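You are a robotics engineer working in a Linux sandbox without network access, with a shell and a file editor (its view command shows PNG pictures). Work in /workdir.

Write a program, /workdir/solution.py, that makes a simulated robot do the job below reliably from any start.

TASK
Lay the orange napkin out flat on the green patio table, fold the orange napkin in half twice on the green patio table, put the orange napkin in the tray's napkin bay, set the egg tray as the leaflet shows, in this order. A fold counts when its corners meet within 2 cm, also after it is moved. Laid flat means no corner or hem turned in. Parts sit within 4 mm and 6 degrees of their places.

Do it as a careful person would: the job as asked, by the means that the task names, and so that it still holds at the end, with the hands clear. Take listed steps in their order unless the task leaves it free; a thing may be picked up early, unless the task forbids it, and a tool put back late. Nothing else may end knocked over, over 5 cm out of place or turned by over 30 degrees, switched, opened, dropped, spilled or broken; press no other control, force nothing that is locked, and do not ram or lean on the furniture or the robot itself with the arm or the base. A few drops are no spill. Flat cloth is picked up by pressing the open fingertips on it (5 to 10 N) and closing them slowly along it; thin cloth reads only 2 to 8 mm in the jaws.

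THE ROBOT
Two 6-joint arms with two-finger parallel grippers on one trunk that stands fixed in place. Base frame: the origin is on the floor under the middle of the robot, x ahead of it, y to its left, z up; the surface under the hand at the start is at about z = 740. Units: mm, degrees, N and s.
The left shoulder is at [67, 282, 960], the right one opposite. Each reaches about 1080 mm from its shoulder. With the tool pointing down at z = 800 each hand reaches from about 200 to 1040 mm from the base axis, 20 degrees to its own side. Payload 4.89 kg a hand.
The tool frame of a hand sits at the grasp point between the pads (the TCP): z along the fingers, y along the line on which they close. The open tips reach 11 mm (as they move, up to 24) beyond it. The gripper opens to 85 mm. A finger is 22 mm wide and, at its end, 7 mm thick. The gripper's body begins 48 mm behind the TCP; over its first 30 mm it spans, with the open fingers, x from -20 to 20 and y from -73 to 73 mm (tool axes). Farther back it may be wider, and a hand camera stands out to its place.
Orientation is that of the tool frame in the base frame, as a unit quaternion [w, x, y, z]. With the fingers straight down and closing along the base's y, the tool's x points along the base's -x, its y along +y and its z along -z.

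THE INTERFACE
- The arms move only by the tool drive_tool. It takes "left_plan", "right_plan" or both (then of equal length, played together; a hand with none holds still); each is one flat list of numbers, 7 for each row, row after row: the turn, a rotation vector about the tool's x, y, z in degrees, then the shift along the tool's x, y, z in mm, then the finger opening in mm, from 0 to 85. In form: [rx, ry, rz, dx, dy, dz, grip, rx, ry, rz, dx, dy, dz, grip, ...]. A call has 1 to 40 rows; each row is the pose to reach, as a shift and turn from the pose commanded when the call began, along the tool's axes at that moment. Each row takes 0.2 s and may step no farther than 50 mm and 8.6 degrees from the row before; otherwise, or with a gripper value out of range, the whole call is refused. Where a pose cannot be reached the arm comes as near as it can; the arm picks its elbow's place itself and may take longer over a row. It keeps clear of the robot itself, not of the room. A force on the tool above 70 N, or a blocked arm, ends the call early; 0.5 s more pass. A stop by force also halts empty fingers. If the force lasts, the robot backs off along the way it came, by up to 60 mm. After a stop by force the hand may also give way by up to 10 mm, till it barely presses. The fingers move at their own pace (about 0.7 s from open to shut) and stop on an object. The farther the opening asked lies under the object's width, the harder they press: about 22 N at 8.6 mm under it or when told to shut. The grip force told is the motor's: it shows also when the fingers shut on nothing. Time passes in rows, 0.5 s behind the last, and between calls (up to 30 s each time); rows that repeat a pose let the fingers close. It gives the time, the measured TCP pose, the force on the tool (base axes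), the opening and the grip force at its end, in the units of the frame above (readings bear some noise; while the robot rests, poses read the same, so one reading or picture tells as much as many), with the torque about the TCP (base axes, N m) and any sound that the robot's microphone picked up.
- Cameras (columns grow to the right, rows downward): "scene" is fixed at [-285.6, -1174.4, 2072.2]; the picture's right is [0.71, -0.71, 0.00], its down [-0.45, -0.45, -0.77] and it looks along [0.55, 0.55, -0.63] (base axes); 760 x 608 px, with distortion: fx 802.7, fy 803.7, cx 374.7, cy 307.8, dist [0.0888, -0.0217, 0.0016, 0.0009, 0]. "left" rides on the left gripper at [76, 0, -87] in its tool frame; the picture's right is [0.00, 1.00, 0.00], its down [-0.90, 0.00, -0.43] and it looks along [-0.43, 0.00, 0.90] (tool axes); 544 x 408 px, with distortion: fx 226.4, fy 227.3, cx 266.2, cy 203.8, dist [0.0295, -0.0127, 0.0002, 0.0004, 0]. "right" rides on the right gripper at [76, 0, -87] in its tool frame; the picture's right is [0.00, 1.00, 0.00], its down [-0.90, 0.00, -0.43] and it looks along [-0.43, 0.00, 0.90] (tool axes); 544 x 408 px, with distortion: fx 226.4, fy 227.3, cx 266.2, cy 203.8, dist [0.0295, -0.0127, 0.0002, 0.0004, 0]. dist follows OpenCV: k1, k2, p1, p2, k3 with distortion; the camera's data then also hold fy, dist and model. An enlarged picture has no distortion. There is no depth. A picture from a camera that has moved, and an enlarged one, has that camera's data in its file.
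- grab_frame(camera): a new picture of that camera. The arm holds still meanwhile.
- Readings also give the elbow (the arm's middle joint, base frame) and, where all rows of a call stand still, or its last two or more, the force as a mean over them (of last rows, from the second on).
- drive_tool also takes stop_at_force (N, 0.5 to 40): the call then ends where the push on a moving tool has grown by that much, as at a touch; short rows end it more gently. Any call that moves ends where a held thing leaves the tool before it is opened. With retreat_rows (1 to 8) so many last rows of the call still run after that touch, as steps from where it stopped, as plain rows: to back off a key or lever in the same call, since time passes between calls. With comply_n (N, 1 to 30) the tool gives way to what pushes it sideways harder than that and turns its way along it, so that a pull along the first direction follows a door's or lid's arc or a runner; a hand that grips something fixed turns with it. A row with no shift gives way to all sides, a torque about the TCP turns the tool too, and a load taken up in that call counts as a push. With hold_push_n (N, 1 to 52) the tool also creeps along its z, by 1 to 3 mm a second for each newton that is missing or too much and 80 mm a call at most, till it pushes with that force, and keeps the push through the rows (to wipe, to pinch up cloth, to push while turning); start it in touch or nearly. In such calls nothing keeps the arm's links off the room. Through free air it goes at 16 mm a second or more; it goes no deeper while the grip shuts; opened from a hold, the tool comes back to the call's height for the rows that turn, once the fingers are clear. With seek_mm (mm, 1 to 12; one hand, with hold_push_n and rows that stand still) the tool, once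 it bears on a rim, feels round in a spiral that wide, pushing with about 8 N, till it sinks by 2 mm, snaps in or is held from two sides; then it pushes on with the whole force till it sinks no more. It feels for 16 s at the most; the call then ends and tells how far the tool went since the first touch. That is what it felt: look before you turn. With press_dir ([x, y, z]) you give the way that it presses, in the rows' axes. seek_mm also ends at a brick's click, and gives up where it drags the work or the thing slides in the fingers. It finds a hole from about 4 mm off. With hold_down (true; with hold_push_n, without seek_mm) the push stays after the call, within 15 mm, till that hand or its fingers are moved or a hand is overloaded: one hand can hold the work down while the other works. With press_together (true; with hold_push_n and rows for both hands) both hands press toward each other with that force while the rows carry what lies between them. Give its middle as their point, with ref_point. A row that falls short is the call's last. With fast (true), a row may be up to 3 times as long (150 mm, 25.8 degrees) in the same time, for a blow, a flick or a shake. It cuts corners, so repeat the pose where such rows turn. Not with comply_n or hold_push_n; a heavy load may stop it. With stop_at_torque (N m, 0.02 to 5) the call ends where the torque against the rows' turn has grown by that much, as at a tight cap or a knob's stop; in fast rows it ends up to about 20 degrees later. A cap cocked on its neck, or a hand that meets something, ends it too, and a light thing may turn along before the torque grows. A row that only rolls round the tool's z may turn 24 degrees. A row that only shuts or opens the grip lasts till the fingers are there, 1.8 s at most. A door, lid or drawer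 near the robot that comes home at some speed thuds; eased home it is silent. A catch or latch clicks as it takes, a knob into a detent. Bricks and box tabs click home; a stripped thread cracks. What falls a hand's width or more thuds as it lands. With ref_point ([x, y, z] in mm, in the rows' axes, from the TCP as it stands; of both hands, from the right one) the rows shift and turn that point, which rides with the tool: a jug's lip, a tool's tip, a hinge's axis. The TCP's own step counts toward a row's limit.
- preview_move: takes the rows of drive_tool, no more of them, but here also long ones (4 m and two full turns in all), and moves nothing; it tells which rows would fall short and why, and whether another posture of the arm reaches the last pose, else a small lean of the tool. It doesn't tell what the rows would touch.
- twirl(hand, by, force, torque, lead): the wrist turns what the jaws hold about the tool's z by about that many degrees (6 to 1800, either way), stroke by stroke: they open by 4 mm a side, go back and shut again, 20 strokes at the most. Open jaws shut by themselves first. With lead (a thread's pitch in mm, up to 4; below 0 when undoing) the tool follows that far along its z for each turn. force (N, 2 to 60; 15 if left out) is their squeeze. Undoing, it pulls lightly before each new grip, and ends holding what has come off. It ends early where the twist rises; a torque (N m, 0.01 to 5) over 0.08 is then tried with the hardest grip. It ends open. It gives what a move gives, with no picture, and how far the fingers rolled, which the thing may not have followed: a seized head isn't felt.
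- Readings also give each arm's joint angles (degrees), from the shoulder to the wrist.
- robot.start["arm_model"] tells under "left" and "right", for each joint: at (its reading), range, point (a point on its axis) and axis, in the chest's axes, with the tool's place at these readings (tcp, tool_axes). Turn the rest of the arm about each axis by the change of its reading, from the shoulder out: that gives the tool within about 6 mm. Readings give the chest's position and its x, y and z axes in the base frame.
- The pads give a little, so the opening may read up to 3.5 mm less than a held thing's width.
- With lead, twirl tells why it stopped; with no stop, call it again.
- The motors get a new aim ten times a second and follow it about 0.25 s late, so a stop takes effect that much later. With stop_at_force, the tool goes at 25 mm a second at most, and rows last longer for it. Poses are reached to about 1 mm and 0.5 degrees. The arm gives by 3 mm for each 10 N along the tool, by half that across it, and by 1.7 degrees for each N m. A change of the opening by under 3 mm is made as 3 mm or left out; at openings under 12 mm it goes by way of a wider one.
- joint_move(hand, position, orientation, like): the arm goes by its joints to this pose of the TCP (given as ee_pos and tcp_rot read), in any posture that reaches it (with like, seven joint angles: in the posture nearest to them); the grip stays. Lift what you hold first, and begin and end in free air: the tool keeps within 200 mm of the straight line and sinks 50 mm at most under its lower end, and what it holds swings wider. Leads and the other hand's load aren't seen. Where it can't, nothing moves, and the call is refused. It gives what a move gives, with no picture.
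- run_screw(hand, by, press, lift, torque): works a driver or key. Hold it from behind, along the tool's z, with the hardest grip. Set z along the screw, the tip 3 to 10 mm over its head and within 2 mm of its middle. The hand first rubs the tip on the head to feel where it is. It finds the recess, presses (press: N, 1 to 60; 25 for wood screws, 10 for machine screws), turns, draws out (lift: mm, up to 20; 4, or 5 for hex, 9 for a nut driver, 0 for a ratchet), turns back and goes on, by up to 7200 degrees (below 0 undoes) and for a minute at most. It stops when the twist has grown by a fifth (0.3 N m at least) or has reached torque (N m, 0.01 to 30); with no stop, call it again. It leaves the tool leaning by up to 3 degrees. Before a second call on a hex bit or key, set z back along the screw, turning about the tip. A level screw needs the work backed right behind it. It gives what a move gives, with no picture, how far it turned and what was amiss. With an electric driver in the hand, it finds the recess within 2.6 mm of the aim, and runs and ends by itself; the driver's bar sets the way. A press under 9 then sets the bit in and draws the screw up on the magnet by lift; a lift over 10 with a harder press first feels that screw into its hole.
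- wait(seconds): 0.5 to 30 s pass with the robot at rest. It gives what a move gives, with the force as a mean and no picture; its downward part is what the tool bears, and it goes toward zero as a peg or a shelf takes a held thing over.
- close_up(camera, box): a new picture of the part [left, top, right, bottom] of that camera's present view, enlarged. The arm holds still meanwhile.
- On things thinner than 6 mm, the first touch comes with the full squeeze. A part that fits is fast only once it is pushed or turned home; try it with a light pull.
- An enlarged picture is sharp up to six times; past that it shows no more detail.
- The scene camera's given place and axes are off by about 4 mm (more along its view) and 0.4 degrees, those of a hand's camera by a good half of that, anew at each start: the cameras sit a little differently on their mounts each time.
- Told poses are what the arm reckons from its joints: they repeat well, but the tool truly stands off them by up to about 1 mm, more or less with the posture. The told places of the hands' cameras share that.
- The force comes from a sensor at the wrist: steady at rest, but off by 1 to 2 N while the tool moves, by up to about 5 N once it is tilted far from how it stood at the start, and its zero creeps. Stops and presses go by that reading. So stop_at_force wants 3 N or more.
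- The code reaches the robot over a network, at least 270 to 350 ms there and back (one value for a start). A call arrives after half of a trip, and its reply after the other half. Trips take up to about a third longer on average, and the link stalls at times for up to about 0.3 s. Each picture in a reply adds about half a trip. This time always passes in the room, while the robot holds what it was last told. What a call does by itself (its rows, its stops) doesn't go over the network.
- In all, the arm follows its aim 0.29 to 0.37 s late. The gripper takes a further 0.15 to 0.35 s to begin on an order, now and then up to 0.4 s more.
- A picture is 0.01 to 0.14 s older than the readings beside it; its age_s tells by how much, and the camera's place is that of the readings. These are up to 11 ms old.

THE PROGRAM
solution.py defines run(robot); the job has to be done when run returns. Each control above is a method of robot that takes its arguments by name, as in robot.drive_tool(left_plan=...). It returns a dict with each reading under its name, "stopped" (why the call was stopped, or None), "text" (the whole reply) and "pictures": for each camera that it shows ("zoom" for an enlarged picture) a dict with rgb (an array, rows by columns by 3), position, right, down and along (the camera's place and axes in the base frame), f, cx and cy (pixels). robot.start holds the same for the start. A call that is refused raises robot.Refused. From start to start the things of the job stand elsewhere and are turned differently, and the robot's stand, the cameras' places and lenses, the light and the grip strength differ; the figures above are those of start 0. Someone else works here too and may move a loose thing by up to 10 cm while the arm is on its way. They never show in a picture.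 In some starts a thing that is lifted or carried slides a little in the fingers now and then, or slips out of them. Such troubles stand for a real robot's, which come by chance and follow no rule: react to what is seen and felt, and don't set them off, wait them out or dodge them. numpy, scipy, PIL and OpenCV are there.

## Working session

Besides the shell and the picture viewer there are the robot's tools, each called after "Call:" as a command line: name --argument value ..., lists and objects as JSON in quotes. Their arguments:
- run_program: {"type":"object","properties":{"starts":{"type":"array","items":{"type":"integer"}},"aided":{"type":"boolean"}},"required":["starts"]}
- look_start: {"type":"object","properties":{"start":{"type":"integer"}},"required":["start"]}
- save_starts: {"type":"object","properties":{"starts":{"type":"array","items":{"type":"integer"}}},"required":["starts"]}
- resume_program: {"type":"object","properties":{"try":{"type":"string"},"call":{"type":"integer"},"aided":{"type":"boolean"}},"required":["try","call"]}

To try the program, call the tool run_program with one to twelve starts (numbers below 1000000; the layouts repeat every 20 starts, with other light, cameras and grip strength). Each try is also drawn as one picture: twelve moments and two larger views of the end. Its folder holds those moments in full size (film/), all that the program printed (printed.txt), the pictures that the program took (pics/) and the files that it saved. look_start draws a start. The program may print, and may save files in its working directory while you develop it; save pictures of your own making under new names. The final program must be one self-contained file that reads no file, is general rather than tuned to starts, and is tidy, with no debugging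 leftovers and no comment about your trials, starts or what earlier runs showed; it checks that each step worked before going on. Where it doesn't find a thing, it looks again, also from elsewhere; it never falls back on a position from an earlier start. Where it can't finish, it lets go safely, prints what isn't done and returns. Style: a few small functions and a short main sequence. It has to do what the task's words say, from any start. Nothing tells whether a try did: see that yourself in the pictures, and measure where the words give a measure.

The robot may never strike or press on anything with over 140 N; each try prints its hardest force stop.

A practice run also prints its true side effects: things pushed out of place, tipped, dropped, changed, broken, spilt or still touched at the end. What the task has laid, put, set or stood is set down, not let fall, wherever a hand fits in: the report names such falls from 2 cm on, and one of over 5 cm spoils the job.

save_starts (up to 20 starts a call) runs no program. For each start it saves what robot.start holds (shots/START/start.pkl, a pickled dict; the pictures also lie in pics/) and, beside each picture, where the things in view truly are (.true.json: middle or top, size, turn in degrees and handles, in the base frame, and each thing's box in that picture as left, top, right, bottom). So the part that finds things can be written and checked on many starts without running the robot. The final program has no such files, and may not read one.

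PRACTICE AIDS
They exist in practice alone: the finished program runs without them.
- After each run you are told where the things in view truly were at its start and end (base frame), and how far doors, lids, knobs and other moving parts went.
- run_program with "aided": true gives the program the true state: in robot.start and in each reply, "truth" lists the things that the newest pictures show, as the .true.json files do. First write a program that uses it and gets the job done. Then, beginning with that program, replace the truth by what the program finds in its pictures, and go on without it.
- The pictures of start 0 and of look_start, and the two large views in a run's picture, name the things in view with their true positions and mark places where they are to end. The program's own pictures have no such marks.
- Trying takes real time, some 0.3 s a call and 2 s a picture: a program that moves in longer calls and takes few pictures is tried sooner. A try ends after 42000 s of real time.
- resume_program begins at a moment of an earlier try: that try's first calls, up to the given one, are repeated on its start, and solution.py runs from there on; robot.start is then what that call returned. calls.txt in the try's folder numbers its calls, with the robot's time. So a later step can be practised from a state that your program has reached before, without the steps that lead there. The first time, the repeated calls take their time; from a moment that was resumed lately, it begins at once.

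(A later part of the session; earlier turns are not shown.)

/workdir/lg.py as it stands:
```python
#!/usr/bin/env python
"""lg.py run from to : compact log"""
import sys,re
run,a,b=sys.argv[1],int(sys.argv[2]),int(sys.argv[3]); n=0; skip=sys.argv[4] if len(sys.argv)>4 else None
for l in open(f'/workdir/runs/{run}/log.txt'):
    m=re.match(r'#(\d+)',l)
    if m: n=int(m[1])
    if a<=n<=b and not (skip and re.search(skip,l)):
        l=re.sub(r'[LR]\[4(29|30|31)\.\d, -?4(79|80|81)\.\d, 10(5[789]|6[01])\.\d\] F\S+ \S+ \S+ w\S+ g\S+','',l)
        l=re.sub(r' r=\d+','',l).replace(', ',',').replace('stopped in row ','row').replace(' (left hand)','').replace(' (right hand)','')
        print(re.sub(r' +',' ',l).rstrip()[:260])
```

```bash
cd /workdir && ./dec4.py runs/043_* | cut -c1-190; python w10.py 043 | tail -50
```

```text
== 043_start101 front 373.25 370.5 #203 r=1818
  #167 1 flat#149 2[1 2 0] 6[2 5 3] | [161 322]  0.505  7 blunt [2 3 4 4]  dent 4 short [[4 -3] [4 5]] b15 b17 w1.4,1.4
  #185 2 **10[4 4 8] | [162 163]  0.255  5 blunt [4 3 2 2]  dent 3 short [[1 -3]] b21 b20 w2.2,2.2
  #202 3 **18[14 11  3] | [161 155]  0.237  12 blunt [7 4 4 4]  dent 4 short [[-4 -1]] w3.2
== 043_start102 front 321.4099932297594 320.3 UNFINISHED dev time limit #534 r=4505
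  #172 1 flat#154 21[18 10  3] 3[3 0 0] | [163 322]  0.502  11 blunt [3 2 11 4]  dent 9 short [[1 8] [3 0]] b16 b17 w1.8,1.8
  #190 2 **23[ 6 21  7] | [160 164]  0.254  6 blunt [5 4 6 4]  dent 3 short [[1 18]] b10 b9 w2.1,2.1
  #422 1 flat#404 9[5 3 7] 14[11  8  3] | [160 325]  0.496  10 blunt [3 3 5 6]  dent 5 short [[7 4] [6 -3]] #237lay_across:stopped in row 12 (right hand): the held thing left the too b16 b17
  #440 2 **19[10 16  6] | [164 166]  0.263  13 blunt [4 4 9 9]  dent 3 short [[15 -9]] b16 b13 w2.1,2.1
== 043_start105 front 424.25 419.7 #444 r=3470
  #153 1 flat#127 12[9 2 7] 9[0 1 9] | [160 324]  0.505  10 blunt [3 2 3 8]  dent 4 short [[5 5] [4 -1]] b12 b20 b12 b19 w1.8,1.8
  #171 2 **13[ 9 11 11] | [162 161]  0.256  5 blunt [4 3 3 4]  dent 3 short [[9 10]] b11 b11 w2.1,2.1
  #188 3 **16[ 9 14 13] | [152 159]  0.216  12 blunt [1 2 10 5]  dent 16 short [[1 1]] w3.1
  #313 1 flat#272 309[ 13 309  10] 304[  3 304   7] | [317 315]  0.968  13 blunt [5 6 6 3]  dent 10 short [[3 -2] [-6 0]] b13 b19 w0.0,1.8 b9 b18 b10 b19 b10 b20
  #408 1 flat#390 11[ 1  4 10] 12[11  3  2] | [162 324]  0.504  9 blunt [2 4 2 7]  dent 5 short [[-1 -2] [4 2]] b14 b17 w1.8,1.8
  #426 2 **14[ 7  9 13] | [159 164]  0.254  7 blunt [4 3 5 5]  dent 4 short [[3 5]] b19 b17 w2.1,2.1
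  #443 3 **15[12  7 10] | [154 158]  0.221  19 blunt [3 11 3 4]  dent 6 short [[-3 2]] w3.8
== 043_start106 front 524.0 519.7 #159 r=1457
  #123 1 flat#105 8[8 2 0] 9[4 8 2] | [161 324]  0.504  5 blunt [2 2 2 2]  dent 6 short [[4 1] [6 6]] b14 b17 w1.6,1.6
  #141 2 **13[13  9  2] | [163 165]  0.261  6 blunt [4 4 4 1]  dent 2 short [[-1 5]] b17 b17 w2.0,2.0
  #158 3 **11[ 9 10  2] | [162 162]  0.248  10 blunt [8 7 3 4]  dent 7 short [[3 1]] w3.2
== 043_start107 front 419.0 419.6 #375 r=3025
  #178 1 flat#160 3[2 2 1] 16[10  8  9] | [161 325]  0.505  7 blunt [2 3 2 6]  dent 5 short [[0 -1] [5 5]] #46carry:stopped in row 6 (right hand): the held thing left the tool #108lay_across
  #196 2 **13[ 8 10  3] | [161 163]  0.252  9 blunt [3 1 7 5]  dent 5 short [[4 8]] b19 b15 w2.0,2.0
  #213 3 **20[14 13  5] | [165 152]  0.228  12 blunt [9 8 10 1]  dent 10 short [[7 1]] w3.2
  #339 1 flat#312 21[14  7 14] 2[0 1 2] | [161 322]  0.502  7 blunt [3 2 1 5]  dent 2 short [[-1 1] [3 1]] b18 b15 w1.6,0.0 b18 b14 w1.6,3.2
  #357 2 **25[ 9 24  4] | [158 164]  0.252  5 blunt [5 2 3 3]  dent 3 short [[3 -5]] b17 b12 w2.0,2.0
  #374 3 **27[25 10  6] | [161 159]  0.234  14 blunt [8 3 8 3]  dent 7 short [[-4 3]] w3.2
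== 043_start110 front 473.91343389389885 470.6 #172 r=1496
  #136 1 flat#118 5[4 2 2] 9[9 2 2] | [161 321]  0.497  7 blunt [3 3 1 3]  dent 5 short [[3 3] [9 -1]] b16 b15 w1.6,1.6
  #154 2 **13[ 4 12  0] | [162 163]  0.253  10 blunt [2 2 6 4]  dent 3 short [[9 5]] b14 b12 w2.3,2.1
  #171 3 **10[8 5 4] | [159 163]  0.24  13 blunt [7 4 11 4]  dent 12 short [[-3 9]] w2.8
== 043_start111 front 318.5 320.2 UNFINISHED dev time limit #599 r=4521
  #102 1 flat#84 10[10  0  1] 10[6 8 0] | [163 326]  0.512  9 blunt [2 3 5 3]  dent 4 short [[4 -1] [5 5]] b14 b18 w1.6,1.6
  #120 2 **11[ 6 10  8] | [163 163]  0.252  15 blunt [4 10 4 4]  dent 3 short [[5 6]] b18 b17 w2.3,2.0
  #137 3 **10[6 6 7] | [158 167]  0.234  21 blunt [6 9 4 17]  dent 6 short [[3 3]] w3.2
  #235 1 flat#195 303[302   7  19] 307[307   0   3] | [313 317]  0.952  12 blunt [2 6 7 6]  dent 10 short [[-1 -3] [0 1]] b13 b20 b13 b21 b12 b21 b12 b21
  #318 1 flat#291 9[3 7 5] 7[6 1 4] | [161 326]  0.511  6 blunt [4 3 3 5]  dent 4 short [[-1 0] [5 4]] b16 b16 w0.0,1.6 b17 b15 w1.6,1.6
  #336 2 **13[10 11  9] | [161 163]  0.256  7 blunt [4 2 6 4]  dent 3 short [[3 7]] b19 b18 w2.0,2.9
  #353 3 **12[9 9 9] | [161 159]  0.222  23 blunt [7 17 10 3]  dent 11 short [[5 6]] w3.2
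  #452 1 flat#434 10[9 3 2] 10[10  1  2] | [162 327]  0.514  7 blunt [2 2 4 5]  dent 4 short [[3 4] [4 -1]] b17 b16 w2.0,1.6
  #470 2 **17[10 11 13] | [163 162]  0.255  21 blunt [3 17 1 3]  dent 3 short [[10 5]] b14 b12 w2.0,2.3
  #569 1 flat#551 6[2 6 0] 6[6 1 2] | [161 325]  0.505  7 blunt [3 2 3 5]  dent 4 short [[-1 -2] [6 3]] b14 b19 w1.6,1.6
  #587 2 **14[ 7 11  7] | [161 164]  0.259  6 blunt [4 3 6 3]  dent 3 short [[4 10]] b20 b17 w2.0,2.0
    w4.8
== 043_start112 front 470.5 469.7 #152 r=1476
  #116 1 flat#98 2[1 2 1] 8[3 7 0] | [161 323]  0.502  9 blunt [4 3 3 4]  dent 4 short [[0 3] [3 1]] #53lay_tail:stopped in row 4 (left hand): the held thing left the tool  b15 b16 w1.7,1.7
  #134 2 **11[9 8 1] | [164 163]  0.26  7 blunt [3 2 7 4]  dent 3 short [[6 9]] b13 b12 w2.1,2.1
  #151 3 **8[7 3 2] | [163 158]  0.24  9 blunt [7 4 8 2]  dent 12 short [[8 6]] w4.8
== 043_start113 front 372.0 370.0 #145 r=1558
  #109 1 flat#91 7[5 5 1] 9[8 4 1] | [160 320]  0.5  6 blunt [2 2 5 3]  dent 6 short [[3 0] [4 4]] b16 b16 w1.5,1.5
  #127 2 **10[6 7 7] | [159 164]  0.255  5 blunt [4 4 3 2]  dent 2 short [[4 -2]] b19 b16 w2.1,2.1
  #144 3 **18[14 10  9] | [158 156]  0.237  11 blunt [10 4 3 3]  dent 6 short [[-5 7]] w3.9
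== 043_start116 front 369.4677610864977 370.6 #259 r=2311
  #131 1 flat#113 3[1 3 1] 8[6 5 2] | [164 324]  0.505  10 blunt [2 2 3 6]  dent 5 short [[0 -2] [5 4]] b15 b15 w1.4,1.4
  #149 2 **11[8 8 4] | [160 164]  0.259  6 blunt [2 3 6 3]  dent 3 short [[0 9]] b17 b15 w2.2,2.2
  #166 3 **14[13  8  2] | [168 152]  0.23  14 blunt [9 7 7 3]  dent 12 short [[11 -1]] w3.6
  #223 1 flat#205 11[4 9 5] 6[4 3 4] | [163 323]  0.506  8 blunt [3 3 7 4]  dent 5 short [[-1 7] [0 -1]] b14 b19 w1.4,1.4
  #241 2 **11[ 2 10  4] | [161 165]  0.258  7 blunt [3 2 5 6]  dent 3 short [[4 9]] b11 b11 w2.2,2.2
  #258 3 **14[ 8 11  8] | [163 160]  0.246  13 blunt [9 3 10 2]  dent 8 short [[8 7]] w3.2
== 043_start118 front 317.4999694824219 320.6 #151 r=1460
  #115 1 flat#97 6[4 4 1] 10[3 9 1] | [161 324]  0.502  8 blunt [3 4 3 3]  dent 4 short [[4 2] [1 0]] #38carry:stopped in row 5 (right hand): the held thing left the tool b18 b16 w1.6,1.6
  #133 2 **16[15  6  4] | [162 166]  0.26  12 blunt [1 3 6 6]  dent 3 short [[9 1]] b14 b14 w2.1,2.3
  #150 3 **15[ 6 13  4] | [162 157]  0.235  11 blunt [6 5 7 2]  dent 9 short [[-2 8]] w3.2
== 043_start119 front 374.25 370.0 UNFINISHED dev time limit #656 r=4531
  #157 1 flat#139 15[ 7  2 13] 6[4 4 1] | [158 325]  0.498  8 blunt [3 4 6 4]  dent 3 short [[4 4] [-1 -2]] b17 b15 w1.6,1.6
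  #175 2 **21[13 15 10] | [169 165]  0.26  12 blunt [4 3 12 7]  dent 3 short [[15 2]] b16 b14 w1.9,1.9
  #504 1 flat#460 284[283  26  13] 288[287  19  15] | [294 322]  0.887  23 blunt [6 5 10 3]  dent 6 short [[-6 -9] [-4 -1]] b15 b19 w1.6,0.0 b24 b19 b20 b17 w9.2,0.0 w7.3 w1.9 b26 b19
    #591lay_tail:stopped in row 23 (left hand): the held thing left the tool
043 01 #158 near(-14, 11) fz 1 est-true(  6,  4) b15 w1.4 pull -1/  2 land-est( -6,  3, 4) gap  6 | near(-18, -2) fz11 est-true( 10, -3) b17 w1.4 pull -2/ 11 land-est(  2,  6, 1) gap  2
043 01 #176    SECOND b 21 20 w 2.2 2.2 near [(-15, -5), (-14, -2)] pull [-2. -1.] end-est far [[0, 0, 1], [3, 2, 1]] near [[-1, -2, 9], [2, 0, 6]] gap 10
043 02 #163 near(-13, -9) fz11 est-true(  9,  3) b16 w1.8 pull  1/  6 land-est(  0, -7, 2) gap  3 | near( -8,-12) fz 2 est-true(  2, -1) b17 w1.8 pull-10/ -8 land-est(  8,  6, 5) gap 21
043 02 #181    SECOND b 10 9 w 2.1 2.1 near [(-19, 0), (-11, 4)] pull [0. 0.] end-est far [[-4, -2, 2], [-3, -1, 2]] near [[1, 19, 9], [-5, 0, 4]] gap 23
043 02 #413 near(-14, -2) fz 1 est-true( -3, 10) b16 w1.8 pull  0/  0 land-est( -8, -2, 4) gap 14 | near(-11,  9) fz14 est-true(  9,  0) b17 w1.8 pull  0/  1 land-est(-13,  4, 7) gap  9
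043 02 #431    SECOND b 16 13 w 2.1 2.1 near [(-13, 14), (-10, 8)] pull [-5. -5.] end-est far [[-12, -2, 1], [-6, 10, 1]] near [[-16, -6, 1], [-12, -2, 7]] gap 19
043 05 #144 near( -4,-10) fz 1 est-true( 10,  9) b12 w1.8 pull  0/  4 land-est( -6, -9,10) gap  9 | near(-10,-17) fz13 est-true( 11,  2) b19 w1.8 pull  0/  7 land-est(  5, -3,11) gap 12
043 05 #162    SECOND b 11 11 w 2.1 2.1 near [(-14, 6), (-13, 1)] pull [-2. -2.] end-est far [[-11, 8, 8], [-10, 8, 1]] near [[-2, 1, 9], [-7, 12, 12]] gap 13
043 05 #399 near( -8, 14) fz 1 est-true(  1,  2) b14 w1.8 pull  0/  3 land-est( -9,  2, 3) gap 12 | near(-15, -4) fz 8 est-true(  2, -4) b17 w1.8 pull  0/  3 land-est(  0,  7,11) gap 11
043 05 #417    SECOND b 19 17 w 2.1 2.1 near [(-11, 7), (-10, -9)] pull [0. 0.] end-est far [[-3, -1, 1], [1, 8, 3]] near [[-4, 4, 3], [-6, 2, 14]] gap 14
043 06 #114 near(-17, -3) fz 5 est-true(  4,  6) b14 w1.6 pull  0/  0 land-est(  0,  3, 7) gap  9 | near(-20, -2) fz10 est-true(  9, -1) b17 w1.6 pull  0/  4 land-est(  3,  4, 4) gap  8
043 06 #132    SECOND b 17 17 w 2.0 2.0 near [(-17, -3), (-15, -1)] pull [0. 0.] end-est far [[-5, -1, 2], [1, -4, 3]] near [[5, 5, 4], [8, -1, 3]] gap 13
043 07 #169 near(-13, -6) fz10 est-true( -2,  5) b15 w1.6 pull  0/  3 land-est( -5,  3,17) gap 16 | near(-13,  3) fz12 est-true(  5, -3) b15 w1.6 pull  0/  6 land-est( -1,  6, 5) gap  3
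043 07 #187    SECOND b 19 15 w 2.0 2.0 near [(-12, -4), (-11, -2)] pull [0. 0.] end-est far [[-5, -4, 7], [3, 6, 9]] near [[-2, 3, 8], [3, 6, 10]] gap 13
043 07 #330 near(-13, -8) fz12 est-true(  9, -4) b18 w1.6 pull  0/  4 land-est( -5,  1,11) gap  2 | near( -7,-13) fz 7 est-true(  8, -7) b14 w3.2 pull  0/  8 land-est(-14, 13,19) gap 21
043 07 #348    SECOND b 17 12 w 2.0 2.0 near [(-10, 6), (-3, 18)] pull [0. 0.] end-est far [[-2, 5, 9], [0, 3, 7]] near [[-9, 3, 9], [-6, 27, 5]] gap 25
043 10 #127 near(-16, -1) fz12 est-true(  2,  6) b16 w1.6 pull  0/  1 land-est(-10, -3, 8) gap  9 | near(-12,  0) fz 9 est-true(  3,  1) b15 w1.6 pull  0/  1 land-est( -6,  1, 6) gap  5
043 10 #145    SECOND b 14 12 w 2.3 2.1 near [(-13, 7), (-11, 4)] pull [-1. -1.] end-est far [[-5, -6, 6], [-4, 4, 6]] near [[-5, -2, 6], [-1, 6, 6]] gap 13
043 11 #93  near(-17, -2) fz11 est-true( 10,  9) b14 w1.6 pull  0/  2 land-est( -2,  3, 6) gap 10 | near(-20,  5) fz12 est-true( 10, -4) b18 w1.6 pull  0/  6 land-est(  6,  4, 1) gap 10
043 11 #111    SECOND b 18 17 w 2.3 2.0 near [(-12, -6), (-9, -9)] pull [ 0. -1.] end-est far [[-4, 5, 1], [0, -2, 2]] near [[-3, 8, 4], [2, 1, 9]] gap 11
043 11 #309 near(-12, -7) fz 6 est-true(  4,  0) b17 w1.6 pull  0/  0 land-est(-10,  1,10) gap  7 | near(-11, -2) fz 6 est-true(  4,-12) b15 w1.6 pull  0/  2 land-est( -5,  4, 6) gap  9
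043 11 #327    SECOND b 19 18 w 2.0 2.9 near [(-15, 6), (-8, 1)] pull [-1. -2.] end-est far [[-3, -3, 4], [-3, 2, 9]] near [[0, 8, 8], [-10, 3, 13]] gap 13
043 11 #443 near(-20,  7) fz 1 est-true( 11,  8) b17 w2.0 pull  0/  1 land-est(  0, -6, 3) gap 10 | near(-18, -5) fz 1 est-true(  5, -3) b16 w1.6 pull -1/  0 land-est(  4,  0, 3) gap 10
043 11 #461    SECOND b 14 12 w 2.0 2.3 near [(-14, 2), (-10, -4)] pull [-3. -3.] end-est far [[-10, 10, 1], [-9, 1, 4]] near [[-5, 0, 6], [-15, 11, 14]] gap 17
043 11 #560 near(-10,  8) fz10 est-true(  7, -1) b14 w1.6 pull  0/  1 land-est(-12,  2, 8) gap  6 | near(-16, -2) fz15 est-true(  7,-11) b19 w1.6 pull  0/  5 land-est(  0,  4, 4) gap  6
043 11 #578    SECOND b 20 17 w 2.0 2.0 near [(-14, 3), (-8, 4)] pull [-1.  0.] end-est far [[-3, -3, 7], [-2, 5, 8]] near [[1, 8, 14], [-6, 6, 11]] gap 14
043 12 #107 near(-13, -3) fz15 est-true(  8, 13) b15 w1.7 pull  0/  4 land-est( -7, -3,12) gap  8 | near(-12, -5) fz 9 est-true(  2,  2) b16 w1.7 pull  0/  1 land-est(  0,  1, 9) gap  2
043 12 #125    SECOND b 13 12 w 2.1 2.1 near [(-14, 8), (-12, 9)] pull [0. 0.] end-est far [[-7, -2, 7], [-2, 3, 6]] near [[0, 6, 7], [2, 5, 6]] gap 11
043 13 #100 near(-20, -4) fz 1 est-true(  5,  1) b16 w1.5 pull -1/  0 land-est(  3,  5, 2) gap  9 | near(-19, -3) fz 5 est-true(  7, -4) b16 w1.5 pull  0/  2 land-est(  0,  8, 2) gap  7
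043 13 #118    SECOND b 19 16 w 2.1 2.1 near [(-15, -6), (-12, -1)] pull [0. 0.] end-est far [[-1, 6, 1], [3, -1, 1]] near [[-3, 3, 8], [1, 0, 6]] gap 10
043 16 #122 near(-16, -5) fz 2 est-true(  3,  2) b15 w1.4 pull  0/  4 land-est( -5,  3, 3) gap  8 | near(-15, -1) fz12 est-true(  9, -5) b15 w1.4 pull  0/  8 land-est(  0,  9, 3) gap  3
043 16 #140    SECOND b 17 15 w 2.2 2.2 near [(-13, 0), (-11, 1)] pull [0. 0.] end-est far [[-6, -2, 1], [0, 4, 2]] near [[0, 6, 5], [2, 5, 4]] gap 11
043 16 #214 near(-11, -5) fz 3 est-true(  3,  6) b14 w1.4 pull  0/  2 land-est( -5, -4, 8) gap  6 | near(-14, -3) fz 8 est-true(  3, -1) b19 w1.4 pull -4/ -3 land-est( -2,  7, 9) gap 11
043 16 #232    SECOND b 11 11 w 2.2 2.2 near [(-16, 4), (-8, 9)] pull [0. 0.] end-est far [[-10, 0, 3], [-8, 5, 3]] near [[-8, 10, 7], [-9, 8, 3]] gap 11
043 18 #106 near(-16,  0) fz 9 est-true(  2, 11) b18 w1.6 pull  0/  2 land-est( -3,  0, 6) gap 10 | near(-11,  9) fz 9 est-true(  3,  1) b16 w1.6 pull  0/  2 land-est( -5,  3, 6) gap  6
043 18 #124    SECOND b 14 14 w 2.1 2.3 near [(-15, 7), (-12, 5)] pull [-1. -6.] end-est far [[-11, 0, 3], [-7, 2, 4]] near [[-1, -1, 4], [4, 5, 7]] gap 16
043 19 #148 near( -7, 16) fz11 est-true( -1,  1) b17 w1.6 pull  0/  2 land-est( -1, -6, 7) gap  6 | near( -7,-10) fz 1 est-true(  5, -3) b15 w1.6 pull  0/  3 land-est( -9,  1,14) gap 15
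043 19 #166    SECOND b 16 14 w 1.9 1.9 near [(-15, 12), (-12, -2)] pull [-4. -3.] end-est far [[-12, 0, 3], [-10, -2, 2]] near [[1, 9, 6], [-12, -6, 12]] gap 21
```

```bash
cd /workdir && ./lg.py 043_start111 195 236 'touch_down|slide t' | cut -c1-200 | head -50; ./lg.py 043_start105 272 314 'touch_down|slide t' | cut -c1-200 | head -60
```

```text
#195 see_napkin close_up [[673,222,742],[688,-77,748],[384,-111,741],[365,202,741]] 0.97 753.0
 sheet [324,319] area 0.995 gap 16 blunt [5,4,8,7] turn 4 [[381,-114],[363,204],[694,-87],[680,226]]
 neat 0 dent 6 short [[-2,-1],[0,3],[-2,-2],[1,0]] sc [34,32,34,34]
#202 bring t=601.2 L[578.2,62.0,1159.6] F[-0.3,0.8,-0.1] w85.2 g0.1
#203 see_napkin close_up [[617,184,742],[611,-119,750],[310,-127,730],[309,184,737]] 0.96 754.0
 sheet [314,318] area 0.954 gap 13 blunt [2,6,7,6] turn 0 [[314,-131],[308,187],[616,-129],[622,187]]
 fold left [305,157] [622,158] 13
 fold right [298,-104] [617,-104] 20
#210 bring t=618.0 L[576.7,61.6,1160.4] F[-0.2,0.4,-0.2] w85.2 g0.0 R[432.0,-480.3,1059.0] F[0.1,-0.2,-0.2] w85.2 g0.1
#211 see_napkin close_up [[617,184,742],[611,-119,750],[310,-128,730],[309,184,738]] 0.96 754.0
 sheet [314,318] area 0.954 gap 13 blunt [2,6,6,5] turn 0 [[315,-131],[308,187],[616,-128],[622,187]]
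 fold left [306,157] [622,158] 13
 fold right [298,-104] [617,-103] 21
#218 bring t=634.7 L[577.5,62.0,1160.3] F[-0.1,0.5,-0.4] w85.2 g0.0
#219 see_napkin close_up [[617,184,742],[611,-119,750],[309,-127,731],[311,184,739]] 0.96 754.0
 sheet [314,317] area 0.953 gap 12 blunt [2,6,6,6] turn 0 [[315,-130],[309,187],[615,-129],[623,187]]
 fold left [307,157] [622,158] 12
 fold right [298,-104] [617,-104] 21
#226 bring t=651.2 L[577.8,62.9,1160.7] F[0.1,0.6,-0.3] w85.2 g0.0
#227 see_napkin close_up [[617,184,742],[611,-119,750],[309,-126,731],[310,184,738]] 0.96 754.0
 sheet [314,317] area 0.952 gap 12 blunt [2,6,6,6] turn 0 [[315,-130],[309,187],[616,-128],[623,187]]
 fold left [306,157] [622,158] 12
 fold right [298,-103] [617,-104] 21
#234 bring t=667.8 L[578.2,61.9,1161.0] F[0.1,0.3,-0.3] w82.8 g0.1
#235 see_napkin close_up [[617,184,742],[611,-119,750],[309,-126,731],[310,184,739]] 0.96 754.0
 sheet [313,317] area 0.952 gap 12 blunt [2,6,7,6] turn 0 [[315,-130],[309,187],[616,-129],[622,187]]
 neat 1 dent 10 short [[-1,-3],[0,1]] sc [33,32,34,34]
#236 bring t=669.7 L[577.6,62.5,1160.1] F[0.3,0.6,-0.5] w82.8 g0.1
#272 see_napkin close_up [[768,173,750],[467,150,747],[481,-159,744],[790,-130,743]] 0.96 753.0
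 sheet [319,317] area 0.977 gap 12 blunt [2,4,6,3] turn 4 [[480,-163],[462,151],[793,-137],[773,175]]
 neat 0 dent 6 short [[-2,-4],[-1,2],[2,-3],[-5,0]] sc [33,33,32,33]
#279 bring t=794.1 L[664.9,20.3,1162.8] F[0.1,0.1,0.5] w82.9 g0.2
#280 see_napkin close_up [[716,159,750],[413,156,747],[405,-153,736],[719,-146,743]] 0.97 753.0
 sheet [318,316] area 0.97 gap 11 blunt [5,5,6,1] turn 0 [[409,-158],[408,156],[720,-154],[717,159]]
 fold left [405,128] [725,130] 13
 fold right [400,-134] [718,-128] 19
#281 take_overhang t=799.5 L[440.9,129.1,743.4] F[-0.7,-0.8,0.2] w82.9 g0.0 R[440.8,-135.1,742.3] F[0.9,-1.5,-1.0] w85.0 g0.0 [[716,159,750],[413,156,747],[405,-153,736],[719,-146,743]]
#282 take_overhang t=801.6 L[442.5,128.1,775.3] F[-0.2,-0.3,0.1] w82.9 g0.0 R[442.7,-134.0,775.9] F[0.4,-1.8,-1.4] w85.0 g0.1 [[716,159,750],[417,156,753],[407,-152,755],[719,-146,743]]
#283 take_overhang t=805.9 L[405.6,128.6,766.6] F[0.0,-0.9,0.4] w0.0 g25.9 R[406.0,-134.3,766.1] F[1.3,-1.3,-0.9] w1.8 g31.7 [[716,159,750],[420,155,749],[411,-151,759],[719,-146,743]]
#284 slip_off t=807.7 L[414.2,128.7,771.7] F[-0.7,-0.5,0.0] w31.8 g0.1 R[413.6,-134.0,772.0] F[1.4,-1.1,-1.0] w31.5 g0.0 [[716,159,750],[417,155,747],[407,-151,755],[719,-146,743]]
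#285 slip_off t=810.2 L[394.4,128.3,885.6] F[0.0,-1.0,-0.2] w31.8 g0.1 R[394.8,-133.7,884.8] F[1.0,-1.5,-1.0] w31.5 g0.1 [[716,159,750],[417,156,747],[404,-152,739],[719,-146,743]]
#286 release t=812.1 L[394.7,128.3,889.6] F[-1.2,-0.7,-0.4] w39.9 g0.0 R[394.9,-133.9,889.8] F[0.5,-1.5,-1.1] w40.2 g0.1
#287 release t=815.9
#288 bring t=819.4 L[663.0,20.7,1163.4] F[-0.4,0.6,0.4] w85.0 g0.1
#289 see_napkin close_up [[716,159,750],[417,156,747],[404,-152,739],[719,-146,743]] 0.97 753.0
 sheet [316,316] area 0.97 gap 13 blunt [3,6,5,1] turn 0 [[407,-157],[411,156],[720,-154],[717,159]]
 fold left [409,128] [724,131] 9
 fold right [400,-132] [718,-128] 18
#296 bring t=835.2 L[663.2,19.6,1162.7] F[0.1,-0.4,0.3] w85.0 g0.0
#297 see_napkin close_up [[715,158,750],[415,156,748],[402,-152,738],[717,-147,743]] 0.97 753.0
 sheet [318,316] area 0.971 gap 13 blunt [3,6,6,2] turn 0 [[405,-157],[411,157],[719,-155],[717,158]]
 fold left [408,128] [723,130] 10
 fold right [399,-133] [717,-129] 19
#304 bring t=851.8 L[664.6,19.1,1162.5] F[-0.2,-0.1,0.4] w84.7 g0.2
#305 see_napkin close_up [[715,158,750],[415,156,748],[402,-152,738],[717,-147,743]] 0.97 753.0
 sheet [319,315] area 0.97 gap 14 blunt [4,6,6,2] turn 0 [[406,-157],[409,156],[719,-155],[717,158]]
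 fold left [408,128] [723,130] 10
 fold right [398,-133] [717,-130] 20
#312 bring t=869.1 L[664.4,20.5,1162.5] F[-0.6,-0.2,0.3] w85.0 g0.0
#313 see_napkin close_up [[714,157,750],[415,156,748],[402,-153,738],[717,-147,743]] 0.97 753.0
 sheet [317,315] area 0.968 gap 13 blunt [5,6,6,3] turn 0 [[404,-158],[410,156],[719,-155],[717,158]]
 neat 1 dent 10 short [[3,-2],[-6,0]] sc [33,33,33,34]
#314 bring t=870.8 L[661.7,21.5,1163.4] F[-0.3,0.4,0.3] w85.0 g0.1
```

```bash
cd /workdir && ./dec4.py runs/039_* runs/04[0-2]_* 2>/dev/null | grep -E '^ +#[0-9]+ 1 ' | sed -E 's/\|.*(short)/ \1/' | cut -c1-170
```

```text
  #138 1 flat#120 16[ 9  7 11] 13[8 7 8]  short [[2 0] [3 3]] #62lay_tail:stopped in row 5 (left hand): the held thing left the tool  b22 b21 w1.6,7.5
  #177 1 flat#133 293[291   4  33] 286[284   4  35]  short [[-3 2] [-6 -1]] b22 b23 w0.0,0.0 b22 b23 w0.0,0.0 b22 b23 w0.0,0.0 b21 b23 w0.0,0.0
  #289 1 flat#248 300[298  15  31] 264[261  21  31]  short [[-6 4] [-4 -3]] b24 b23 w2.1,0.0 b42 b24 b41 b25 b40 b25
  #432 1 flat#388 309[309   4  14] 290[288   1  34]  short [[3 1] [3 -2]] b23 b22 w0.0,1.3 b23 b22 w0.0,1.6 b24 b22 w0.0,1.6 b24 b22 w0.0,1.6
  #604 1 flat#562 300[299  15  21] 289[287   8  31]  short [[-3 3] [2 -1]] b23 b19 w0.0,1.6 b23 b20 w0.0,8.1 b25 b30 b25 b30
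  #699 1 flat#681 4[2 3 0] 18[ 0  1 18]  short [[-3 1] [-8 5]] b25 b20 w2.1,1.6
  #833 1 flat#792 296[295  17  24] 291[289  18  29]  short [[1 -2] [-3 1]] b23 b26 w2.3,0.0 b39 b29 b33 b29 b32 b28
  #958 1 flat#914 286[284   3  36] 285[284  12  22]  short [[-1 -1] [2 2]] b20 b25 w2.1,0.0 b26 b26 w0.0,0.0 b26 b26 w0.0,0.0 b26 b26 w0.0,0.0
  #145 1 flat#127 10[9 2 4] 11[4 9 5]  short [[6 4] [8 -2]] b24 b16 w1.6,1.6
  #270 1 flat#252 8[1 4 7] 25[23  8  6]  short [[0 2] [-10 2]] b24 b22 w2.0,1.6
  #370 1 flat#343 19[16  6  9] 17[ 6 16  2]  short [[4 1] [1 -2]] b22 b24 w0.8,1.6 b23 b23 w1.6,2.0
  #129 1 flat#111 4[3 3 0] 11[5 8 5]  short [[5 0] [8 3]] b22 b23 w1.6,1.6
  #182 1 flat#164 25[18  1 18] 23[14 17  5]  short [[24 3] [20 4]] b20 b23 w2.1,2.4
  #284 1 flat#266 7[1 6 3] 23[15  0 17]  short [[1 -1] [6 3]] b20 b21 w1.8,1.8
  #166 1 flat#148 25[25  3  4] 14[ 5  8 11]  short [[17 5] [-7 3]] b23 b23 w1.6,9.6
  #327 1 flat#309 50[49  7  3] 32[26  9 16]  short [[-8 8] [-14 7]] b22 b25 w1.9,1.6
  #608 1 flat#572 18[17  6  3] 16[ 9 12  5]  short [[-6 0] [0 5]] b19 b22 w1.6,0.0 b19 b23 w1.6,0.0 b20 b22 w1.6,1.6
  #136 1 flat#109 24[15  5 18] 5[3 4 2]  short [[0 4] [-2 -1]] b23 b20 w1.5,0.0 b24 b20 w1.5,1.5
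  #285 1 flat#258 26[22  2 13] 8[8 1 1]  short [[4 3] [0 -2]] b23 b22 w1.5,0.0 b24 b23 w1.5,1.5
  #430 1 flat#412 25[23  2 10] 19[13 12  6]  short [[-3 -3] [-3 1]] b24 b24 w1.5,2.0
  #641 1 flat#623 27[25  0 10] 21[21  0  4]  short [[24 -1] [-9 0]] #556lay_across:stopped in row 4 (right hand): the held thing left the tool b23 b22 w2.0,8.0
  #718 1 flat#700 2[2 1 0] 19[19  1  1]  short [[-3 -2] [-4 1]] b22 b22 w2.4,2.7
  #134 1 flat#116 14[13  2  5] 2[1 1 1]  short [[-2 4] [0 -2]] b23 b22 w1.5,1.5
  #268 1 flat#250 36[13 22 25] 42[ 4 18 38]  short [[-10 -3] [15 3]] b23 b24 w2.1,1.5
  #482 1 flat#464 22[19 10  3] 15[ 8  0 13]  short [[13 8] [1 -3]] b26 b27 w1.5,8.4
  #581 1 flat#563 14[13  3  5] 19[ 0 11 15]  short [[-9 7] [-2 4]] b24 b28 w2.1,2.1
  #141 1 flat#97 294[292  12  32] 298[298  12   7]  short [[-6 -1] [-3 2]] b19 b25 w2.0,0.0 b22 b26 w1.6,0.0 b22 b26 w1.6,0.0 b22 b26 w1.6,0.0
  #292 1 flat#274 13[11  1  7] 7[4 5 2]  short [[17 -3] [-2 7]] #178lay_tail:stopped in row 14 (left hand): the held thing left the tool b22 b19 w2.3,1.6
  #408 1 flat#390 17[16  2  4] 16[12  9  4]  short [[13 3] [13 -1]] b22 b18 w1.6,1.6
  #533 1 flat#497 4[1 4 0] 14[ 2 10  9]  short [[4 3] [0 1]] b20 b22 w0.0,1.6 b19 b24 w0.0,2.0 b19 b24 w1.6,1.6
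  #648 1 flat#630 19[18  2  5] 13[10  8  1]  short [[15 1] [11 -1]] b18 b23 w1.6,1.6
  #780 1 flat#736 306[305   6  27] 305[305   3  14]  short [[-3 3] [-5 -5]] b19 b25 w0.0,0.0 b19 b25 w0.0,0.0 b20 b24 w0.0,0.0 b20 b25 w0.0,0.0
  #126 1 flat#108 3[3 1 1] 11[9 3 5]  short [[0 -4] [8 4]] b20 b24 w1.6,1.6
  #218 1 flat#200 8[6 0 5] 14[12  7  4]  short [[5 3] [7 -2]] b20 b20 w1.6,1.6
  #357 1 flat#339 32[22  9 21] 10[8 6 1]  short [[3 -2] [8 2]] b22 b20 w1.6,1.6
  #132 1 flat#114 5[2 5 1] 16[12  6  9]  short [[1 6] [10 0]] b23 b24 w1.6,1.6
  #315 1 flat#297 19[ 1 15 12] 26[25  2  6]  short [[1 2] [0 2]] b25 b22 w2.1,1.6
  #432 1 flat#414 7[6 4 1] 13[9 4 8]  short [[4 -2] [4 3]] b24 b23 w2.1,1.6
  #652 1 flat#608 293[291  12  30] 306[305  12  19]  short [[1 -2] [1 0]] #455lay_tail:stopped in row 34 (left hand): the held thing left the tool b26 b21 w1.6,0.0 b27 b2
  #741 1 flat#723 9[8 4 3] 20[11  7 15]  short [[5 -4] [6 3]] b22 b21 w1.6,1.6
  #151 1 flat#111 310[309   2  18] 258[258  16   1]  short [[-1 0] [12 -3]] #97stroke:stopped in row 3 (left hand): the held thing left the tool  b34 b7 b37 b8 b37 b9 b37
  #240 1 flat#222 182[178  35   8] 212[211  14   6]  short [[-3 3] [3 -1]] b23 b22 w1.7,2.0 #234make:stopped in row 8 (left hand): the held thing left the tool 
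  #310 1 flat#292 6[2 6 1] 5[4 2 3]  short [[0 9] [4 0]] b22 b20 w1.7,1.7
  #504 1 flat#486 9[1 7 6] 8[8 0 1]  short [[-3 -3] [5 6]] b17 b26 w1.7,1.7
  #669 1 flat#625 307[ 18 306  19] 308[  2 308   6]  short [[2 -4] [1 2]] b22 b23 w1.7,0.0 b22 b23 w1.7,0.8 b22 b23 w1.7,0.0 b22 b23 w1.7,0.0
  #764 1 flat#746 5[0 2 5] 4[3 3 0]  short [[0 -3] [-1 5]] b19 b23 w1.7,1.7
  #28 1 flat#746 12[7 8 5] 22[18  7 10]  short [[4 11] [4 1]] b14 b15 w9.6,1.6
```

```bash
cd /workdir && ls runs/043_start107 | head -30; ls runs/043_start107/pics | head; head -20 runs/043_start107/calls.txt | cut -c1-220; ls runs/043_start107/pics | wc -l; cat runs/043_start107/pics/$(ls runs/043_start107/pics | grep json | sed -n 12p)
```

```text
calls.txt
film
film.png
log.txt
pics
printed.txt
solution.py
v002.pkl
v004.pkl
v006.pkl
v008.pkl
v010.pkl
v012.pkl
v014.pkl
v016.pkl
v022.pkl
v031.pkl
v040.pkl
v042.pkl
v050.pkl
v052.pkl
v061.pkl
v066.pkl
v075.pkl
v080.pkl
v084.pkl
v093.pkl
v103.pkl
v115.pkl
v124.pkl
000_left.json
000_left.png
000_right.json
000_right.png
000_scene.json
000_scene.png
002_left.json
002_left.png
005_left.json
005_left.png
1 2.7 s drive_tool
2 3.0 s grab_frame
3 5.5 s drive_tool
4 5.7 s grab_frame
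5 9.6 s drive_tool
6 9.9 s close_up
7 16.1 s drive_tool
8 16.4 s close_up
9 20.3 s drive_tool
10 20.6 s close_up
11 24.5 s drive_tool
12 24.8 s close_up
13 31.1 s drive_tool
14 31.4 s close_up
15 33.7 s drive_tool
16 34.0 s close_up
17 37.6 s drive_tool
18 39.8 s drive_tool
19 40.9 s drive_tool
20 42.7 s drive_tool
108
{"position": [528.6, -69.0, 977.2], "right": [-0.0025, 1.0, 0.0031], "down": [0.9024, 0.0008, 0.4308], "along": [0.4308, 0.004, -0.9024], "f": 602.8, "cx": 268.6, "cy": 514.5, "age_s": 0.12}
```

```bash
cd /workdir && ./lg.py 043_start119 175 660 'touch_down|slide t|bring|release|lay_across t|lay_tail t|slide_off|stroke t|pinch t|slip_off|take_overhang|make t' | cut -c1-150 | sed -E 's/ \[\[[-0-9]+,[-0-9]+\],\[.*//; s/see_napkin close_up //' | head -150
```

```text
#175 [[661,-91,752],[674,-76,746],[661,-85,743],[663,-87,742]] 0.26 758.0
 sheet [169,165] area 0.26 gap 12 blunt [4,3,12,7] turn -4
 neat 2 dent 3 short [[15,2]] sc [34,35,35,36]
#183 see_napkin t=500.8 R[585.4,-109.6,1161.0] F[0.1,-0.1,0.1] w85.3 g0.0 [[481,297,862],[480,276,834],[405,116,741],[421,131,741]]
#184 [[481,297,862],[480,276,834],[405,116,741],[421,131,741]] 0.27 870.0
 sheet [165,204] area 0.268 gap 49 blunt [7,19,27,49] turn -4
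 tail [516,104] 95 [47,49] 221
#188 see_napkin t=518.9 R[587.3,-109.6,1160.9] F[0.2,0.2,0.4] w85.3 g0.0 [[480,107,803],[482,80,788],[399,-99,741],[420,-72,741]]
#189 [[480,107,803],[482,80,788],[399,-99,741],[420,-72,741]] 0.32 810.0
 sheet [160,282] area 0.338 gap 99 blunt [9,5,10,89] turn -12
#193 [[489,146,765],[512,139,750],[399,-99,741],[420,-71,741]] 0.34 772.0
 sheet [160,278] area 0.339 gap 95 blunt [11,8,10,87] turn -12
#201 see_napkin t=556.4 R[584.8,-109.1,1162.6] F[0.0,-0.7,0.3] w85.3 g0.0 [[549,89,741],[586,62,755],[445,258,768],[456,237,759]]
#202 [[549,89,741],[586,62,755],[445,258,768],[456,236,759]] 0.28 871.0
 sheet [152,256] area 0.286 gap 49 blunt [32,5,29,7] turn 11
 tail [587,63] 97 [45,54] 277
#206 [[549,89,741],[586,61,754],[438,259,767],[452,231,760]] 0.33 786.0
 sheet [155,246] area 0.271 gap 52 blunt [37,5,28,6] turn 13
#214 see_napkin t=596.9 R[584.4,-108.5,1160.2] F[0.1,-0.4,0.5] w85.3 g0.1 [[412,172,741],[496,319,873],[501,151,749],[524,-57,756]]
#215 [[412,172,741],[496,319,873],[501,151,749],[524,-57,756]] 0.46 874.0
 sheet [177,362] area 0.482 gap 57 blunt [25,34,43,9] turn 12
 tail [522,-55] 106 [222,11] 379
#224 see_napkin t=625.7 R[586.4,-110.2,1162.3] F[0.4,-0.5,0.1] w84.8 g0.1 [[473,17,754],[665,152,766],[497,-27,741],[666,-209,751]]
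#225 [[473,17,754],[665,152,766],[497,-27,741],[666,-209,751]] 0.49 767.0
 sheet [293,308] area 0.491 gap 197 blunt [13,3,144,22] turn 38
 neighbour [454,6] 82 [253,303] 259
#237 [[734,-145,753],[730,109,754],[418,110,741],[434,-144,749]] 0.88 761.0
 sheet [318,286] area 0.887 gap 8 blunt [4,5,5,6] turn 2
#251 [[418,-113,752],[440,146,742],[744,120,753],[714,-146,760]] 0.89 760.0
 sheet [318,291] area 0.888 gap 12 blunt [2,5,3,2] turn -5
#277 [[423,-111,747],[441,150,741],[752,115,747],[704,-191,752]] 0.92 755.0
 sheet [315,315] area 0.926 gap 26 blunt [2,3,5,2] turn -7
#283 [[423,-111,747],[441,150,741],[752,115,747],[711,-193,743]] 0.93 754.0
 sheet [315,315] area 0.932 gap 25 blunt [1,3,4,3] turn -7
 neat 0 dent 12 short
#297 [[729,-153,746],[715,121,755],[421,146,741],[413,-135,741]] 0.9 755.0
 sheet [322,302] area 0.904 gap 25 blunt [2,4,3,14] turn -2
#323 [[728,-149,741],[723,116,743],[424,148,741],[414,-138,741]] 0.92 753.0
 sheet [319,301] area 0.926 gap 27 blunt [2,4,2,15] turn -2
#329 [[780,-104,741],[770,161,744],[470,187,741],[464,-100,741]] 0.92 754.0
 sheet [320,302] area 0.927 gap 26 blunt [2,5,2,12] turn -1
 neat 0 dent 7 short
#343 [[432,-163,755],[441,108,747],[727,132,752],[730,-144,757]] 0.89 757.0
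 sheet [314,298] area 0.899 gap 23 blunt [3,14,5,1] turn 1
#369 [[407,-146,749],[424,147,750],[720,162,748],[711,-129,759]] 0.95 759.0
 sheet [316,313] area 0.95 gap 23 blunt [2,11,12,1] turn 0
#379 [[334,56,718],[358,192,758],[625,194,755],[601,-64,759]] 0.65 770.0
 sheet [302,272] area 0.625 gap 94 blunt [52,7,32,5] turn 3
 neat 0 dent 16 short
#387 see_napkin t=1070.8 R[584.9,-108.7,1162.2] F[-0.3,-0.8,0.0] w85.3 g0.0 [[426,72,742],[516,-16,748],[500,158,753],[492,322,869]]
#388 [[426,72,742],[516,-16,748],[500,158,753],[492,322,869]] 0.41 873.0
 sheet [166,355] area 0.437 gap 95 blunt [92,24,32,52] turn -11
 tail [488,-42] 86 [36,51] 368
#397 see_napkin t=1100.6 R[585.2,-110.7,1163.1] F[0.1,-0.5,-0.1] w85.3 g0.1 [[413,-33,744],[609,-242,741],[535,-101,741],[666,153,760]]
#398 [[413,-33,744],[609,-242,741],[535,-101,741],[666,153,760]] 0.64 769.0
 sheet [320,305] area 0.646 gap 170 blunt [17,4,116,5] turn 41
 neighbour [416,-33] 86 [305,287] 314
#410 [[713,-182,753],[436,-170,748],[413,129,745],[714,120,753]] 0.9 762.0
 sheet [313,307] area 0.903 gap 27 blunt [19,2,1,7] turn -1
#418 [[723,-183,750],[436,-170,748],[413,129,745],[717,123,753]] 0.93 757.0
 sheet [319,309] area 0.943 gap 28 blunt [19,2,0,3] turn -1
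#428 [[706,-202,750],[417,-190,748],[398,111,744],[704,113,754]] 0.95 754.0
 sheet [313,317] area 0.953 gap 21 blunt [12,1,2,3] turn 0
 neat 0 dent 6 short
#442 [[421,-188,743],[713,-160,754],[724,129,742],[417,131,741]] 0.93 759.0
 sheet [316,321] area 0.939 gap 26 blunt [4,4,16,2] turn 2
#450 [[421,-188,743],[717,-159,741],[726,132,741],[417,131,741]] 0.93 754.0
 sheet [316,320] area 0.945 gap 29 blunt [4,2,15,4] turn 0
#460 [[481,-245,744],[773,-206,741],[771,88,743],[462,72,741]] 0.94 754.0
 sheet [316,321] area 0.951 gap 29 blunt [4,3,11,4] turn 3
 neat 0 dent 7 short
#468 [[360,-160,728],[648,-142,741],[666,152,744],[365,157,727]] 0.91 754.0
 sheet [301,317] area 0.898 gap 25 blunt [6,2,12,3] turn 0
 fold left [354,129] [671,126] 15
 fold right [349,-131] [666,-131] 19
#477 [[362,-160,728],[647,-138,741],[656,159,744],[367,142,729]] 0.9 754.0
 sheet [297,318] area 0.883 gap 22 blunt [6,5,10,3] turn 1
 fold left [345,125] [662,133] 24
 fold right [350,-134] [664,-126] 19
#485 [[363,-161,728],[648,-138,741],[656,159,743],[368,144,731]] 0.91 754.0
 sheet [295,319] area 0.89 gap 22 blunt [5,4,10,2] turn 1
 fold left [349,126] [662,133] 20
 fold right [351,-134] [664,-126] 17
#496 [[362,-161,728],[647,-137,741],[655,160,743],[367,140,728]] 0.9 754.0
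 sheet [299,319] area 0.884 gap 22 blunt [6,5,10,2] turn 1
 fold left [343,123] [660,134] 26
 fold right [350,-134] [663,-125] 19
#504 [[365,-163,728],[648,-137,741],[655,160,744],[368,141,729]] 0.91 754.0
 sheet [294,322] area 0.887 gap 23 blunt [6,5,10,3] turn 1
 neat 1 dent 6 short
#506 [[365,-163,728],[648,-137,741],[655,160,744],[368,141,729]] 0.91 754.0
 sheet [295,322] area 0.888 gap 25 blunt [6,5,10,3] turn 1
#516 [[358,-158,729],[645,-133,741],[655,163,743],[370,150,727]] 0.89 754.0
 sheet [291,322] area 0.88 gap 25 blunt [6,10,11,3] turn 0
#526 [[356,-154,724],[643,-131,741],[651,165,743],[363,152,722]] 0.89 754.0
 sheet [291,320] area 0.873 gap 23 blunt [7,10,10,3] turn 1
#536 [[356,-146,721],[641,-130,741],[652,166,743],[361,156,722]] 0.89 754.0
 sheet [289,318] area 0.872 gap 21 blunt [7,11,11,2] turn 0
#544 see_napkin t=1500.8 R[585.4,-109.0,1160.9] F[0.3,-1.5,-0.4] w85.3 g0.1 [[530,128,741],[507,319,873],[528,101,746],[465,-19,756]]
#545 [[530,128,741],[507,319,873],[528,101,746],[465,-19,756]] 0.5 880.0
 sheet [224,340] area 0.513 gap 98 blunt [42,36,58,71] turn -15
 tail [467,-27] 91 [96,89] 353
#554 see_napkin t=1530.4 R[585.9,-110.8,1162.4] F[-0.1,-0.7,-0.4] w85.3 g0.0 [[436,0,751],[678,153,763],[538,-54,741],[629,-239,750]]
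#555 [[436,0,751],[677,153,763],[538,-54,741],[629,-239,750]] 0.62 770.0
 sheet [316,314] area 0.636 gap 179 blunt [10,6,112,16] turn 37
 neighbour [437,2] 89 [265,310] 275
#567 [[722,-177,753],[716,122,742],[428,140,741],[419,-167,741]] 0.95 755.0
 sheet [313,317] area 0.968 gap 17 blunt [8,5,2,14] turn -2
#575 [[729,-177,751],[729,116,744],[432,143,741],[420,-164,741]] 0.96 753.0
 sheet [316,318] area 0.976 gap 23 blunt [7,6,2,15] turn -1
#581 [[790,-91,750],[743,142,741],[507,167,741],[482,-134,741]] 0.79 773.0
 sheet [317,302] area 0.803 gap 58 blunt [7,30,3,16] turn 7
 neat 0 dent 18 short
#589 see_napkin t=1630.1 R[586.8,-109.6,1161.8] F[0.3,-1.3,-0.2] w82.9 g0.0 [[494,313,871],[421,86,741],[507,-37,752],[519,57,741]]
#590 [[494,313,871],[421,86,741],[507,-37,752],[519,57,741]] 0.32 871.0
 sheet [152,341] area 0.34 gap 89 blunt [12,47,13,5] turn 14
 tail [516,-59] 58 [103,108] 385
#597 [[356,131,745],[423,186,755],[498,163,741],[488,194,749]] 0.23 831.0
 sheet [146,216] area 0.23 gap 51 blunt [10,8,36,30] turn -45
#605 see_napkin t=1685.4 R[585.0,-109.4,1162.6] F[-0.2,-1.2,-0.4] w82.9 g0.1 [[406,310,764],[466,266,770],[558,105,755],[573,97,757]]
#606 [[406,310,765],[466,266,770],[558,105,755],[573,97,757]] 0.28 876.0
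 sheet [139,234] area 0.234 gap 51 blunt [26,1,27,16] turn 17
 tail [573,89] 100 [27,14] 247
#610 see_napkin t=1703.6 R[585.1,-109.7,1162.4] F[-0.2,-1.1,-0.7] w82.9 g0.1 [[388,98,748],[472,36,741],[567,-120,756],[530,-147,764]]
#611 [[388,98,748],[472,36,741],[567,-120,756],[530,-147,764]] 0.33 814.0
 sheet [145,313] area 0.347 gap 57 blunt [8,6,33,19] turn 27
#615 [[389,101,747],[472,35,745],[567,-120,756],[531,-146,764]] 0.36 788.0
 sheet [157,296] area 0.359 gap 65 blunt [8,1,31,14] turn 27
#623 see_napkin t=1741.1 R[585.8,-109.8,1164.9] F[0.1,-0.7,-0.3] w82.9 g0.0 [[532,53,769],[505,-10,743],[539,151,748],[492,322,877]]
#624 [[533,53,769],[505,-10,743],[539,151,748],[492,322,877]] 0.4 877.0
 sheet [181,315] area 0.421 gap 93 blunt [18,22,34,82] turn -21
 tail [515,-8] 108 [94,83] 332
#628 [[541,53,767],[505,-10,743],[539,151,748],[499,340,758]] 0.42 790.0
 sheet [180,299] area 0.4 gap 89 blunt [16,25,29,82] turn -23
#636 see_napkin t=1778.8 R[586.3,-108.9,1162.0] F[0.1,-1.1,-0.6] w82.9 g0.0 [[462,195,749],[474,320,874],[529,188,743],[546,-48,759]]
#637 [[462,195,749],[474,320,874],[530,189,743],[546,-48,759]] 0.46 877.0
 sheet [162,356] area 0.475 gap 66 blunt [59,13,34,16] turn 0
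 tail [548,-47] 106 [24,94] 375
#646 see_napkin t=1808.3 R[585.3,-110.8,1163.1] F[0.1,-1.2,-0.7] w85.3 g0.0 [[424,-11,746],[645,157,766],[576,-48,741],[625,-243,756]]
#647 [[424,-11,746],[645,157,766],[576,-48,741],[625,-243,756]] 0.68 769.0
 sheet [315,315] area 0.693 gap 160 blunt [8,3,105,18] turn 39
 neighbour [427,-10] 88 [266,293] 291
UNFINISHED dev time limit
#653 let_go t=1828.0 L[641.0,109.6,790.1] F[0.4,-2.3,0.4] w2.4 g3.0 R[641.3,-150.4,790.4] F[-0.1,-1.2,-0.3] w1.9 g30.2 [[641,-170,766],[641,89,795],[4
#656 leave t=1835.9 [[631,-168,777],[593,108,765],[496,127,741],[493,-157,741]]
```

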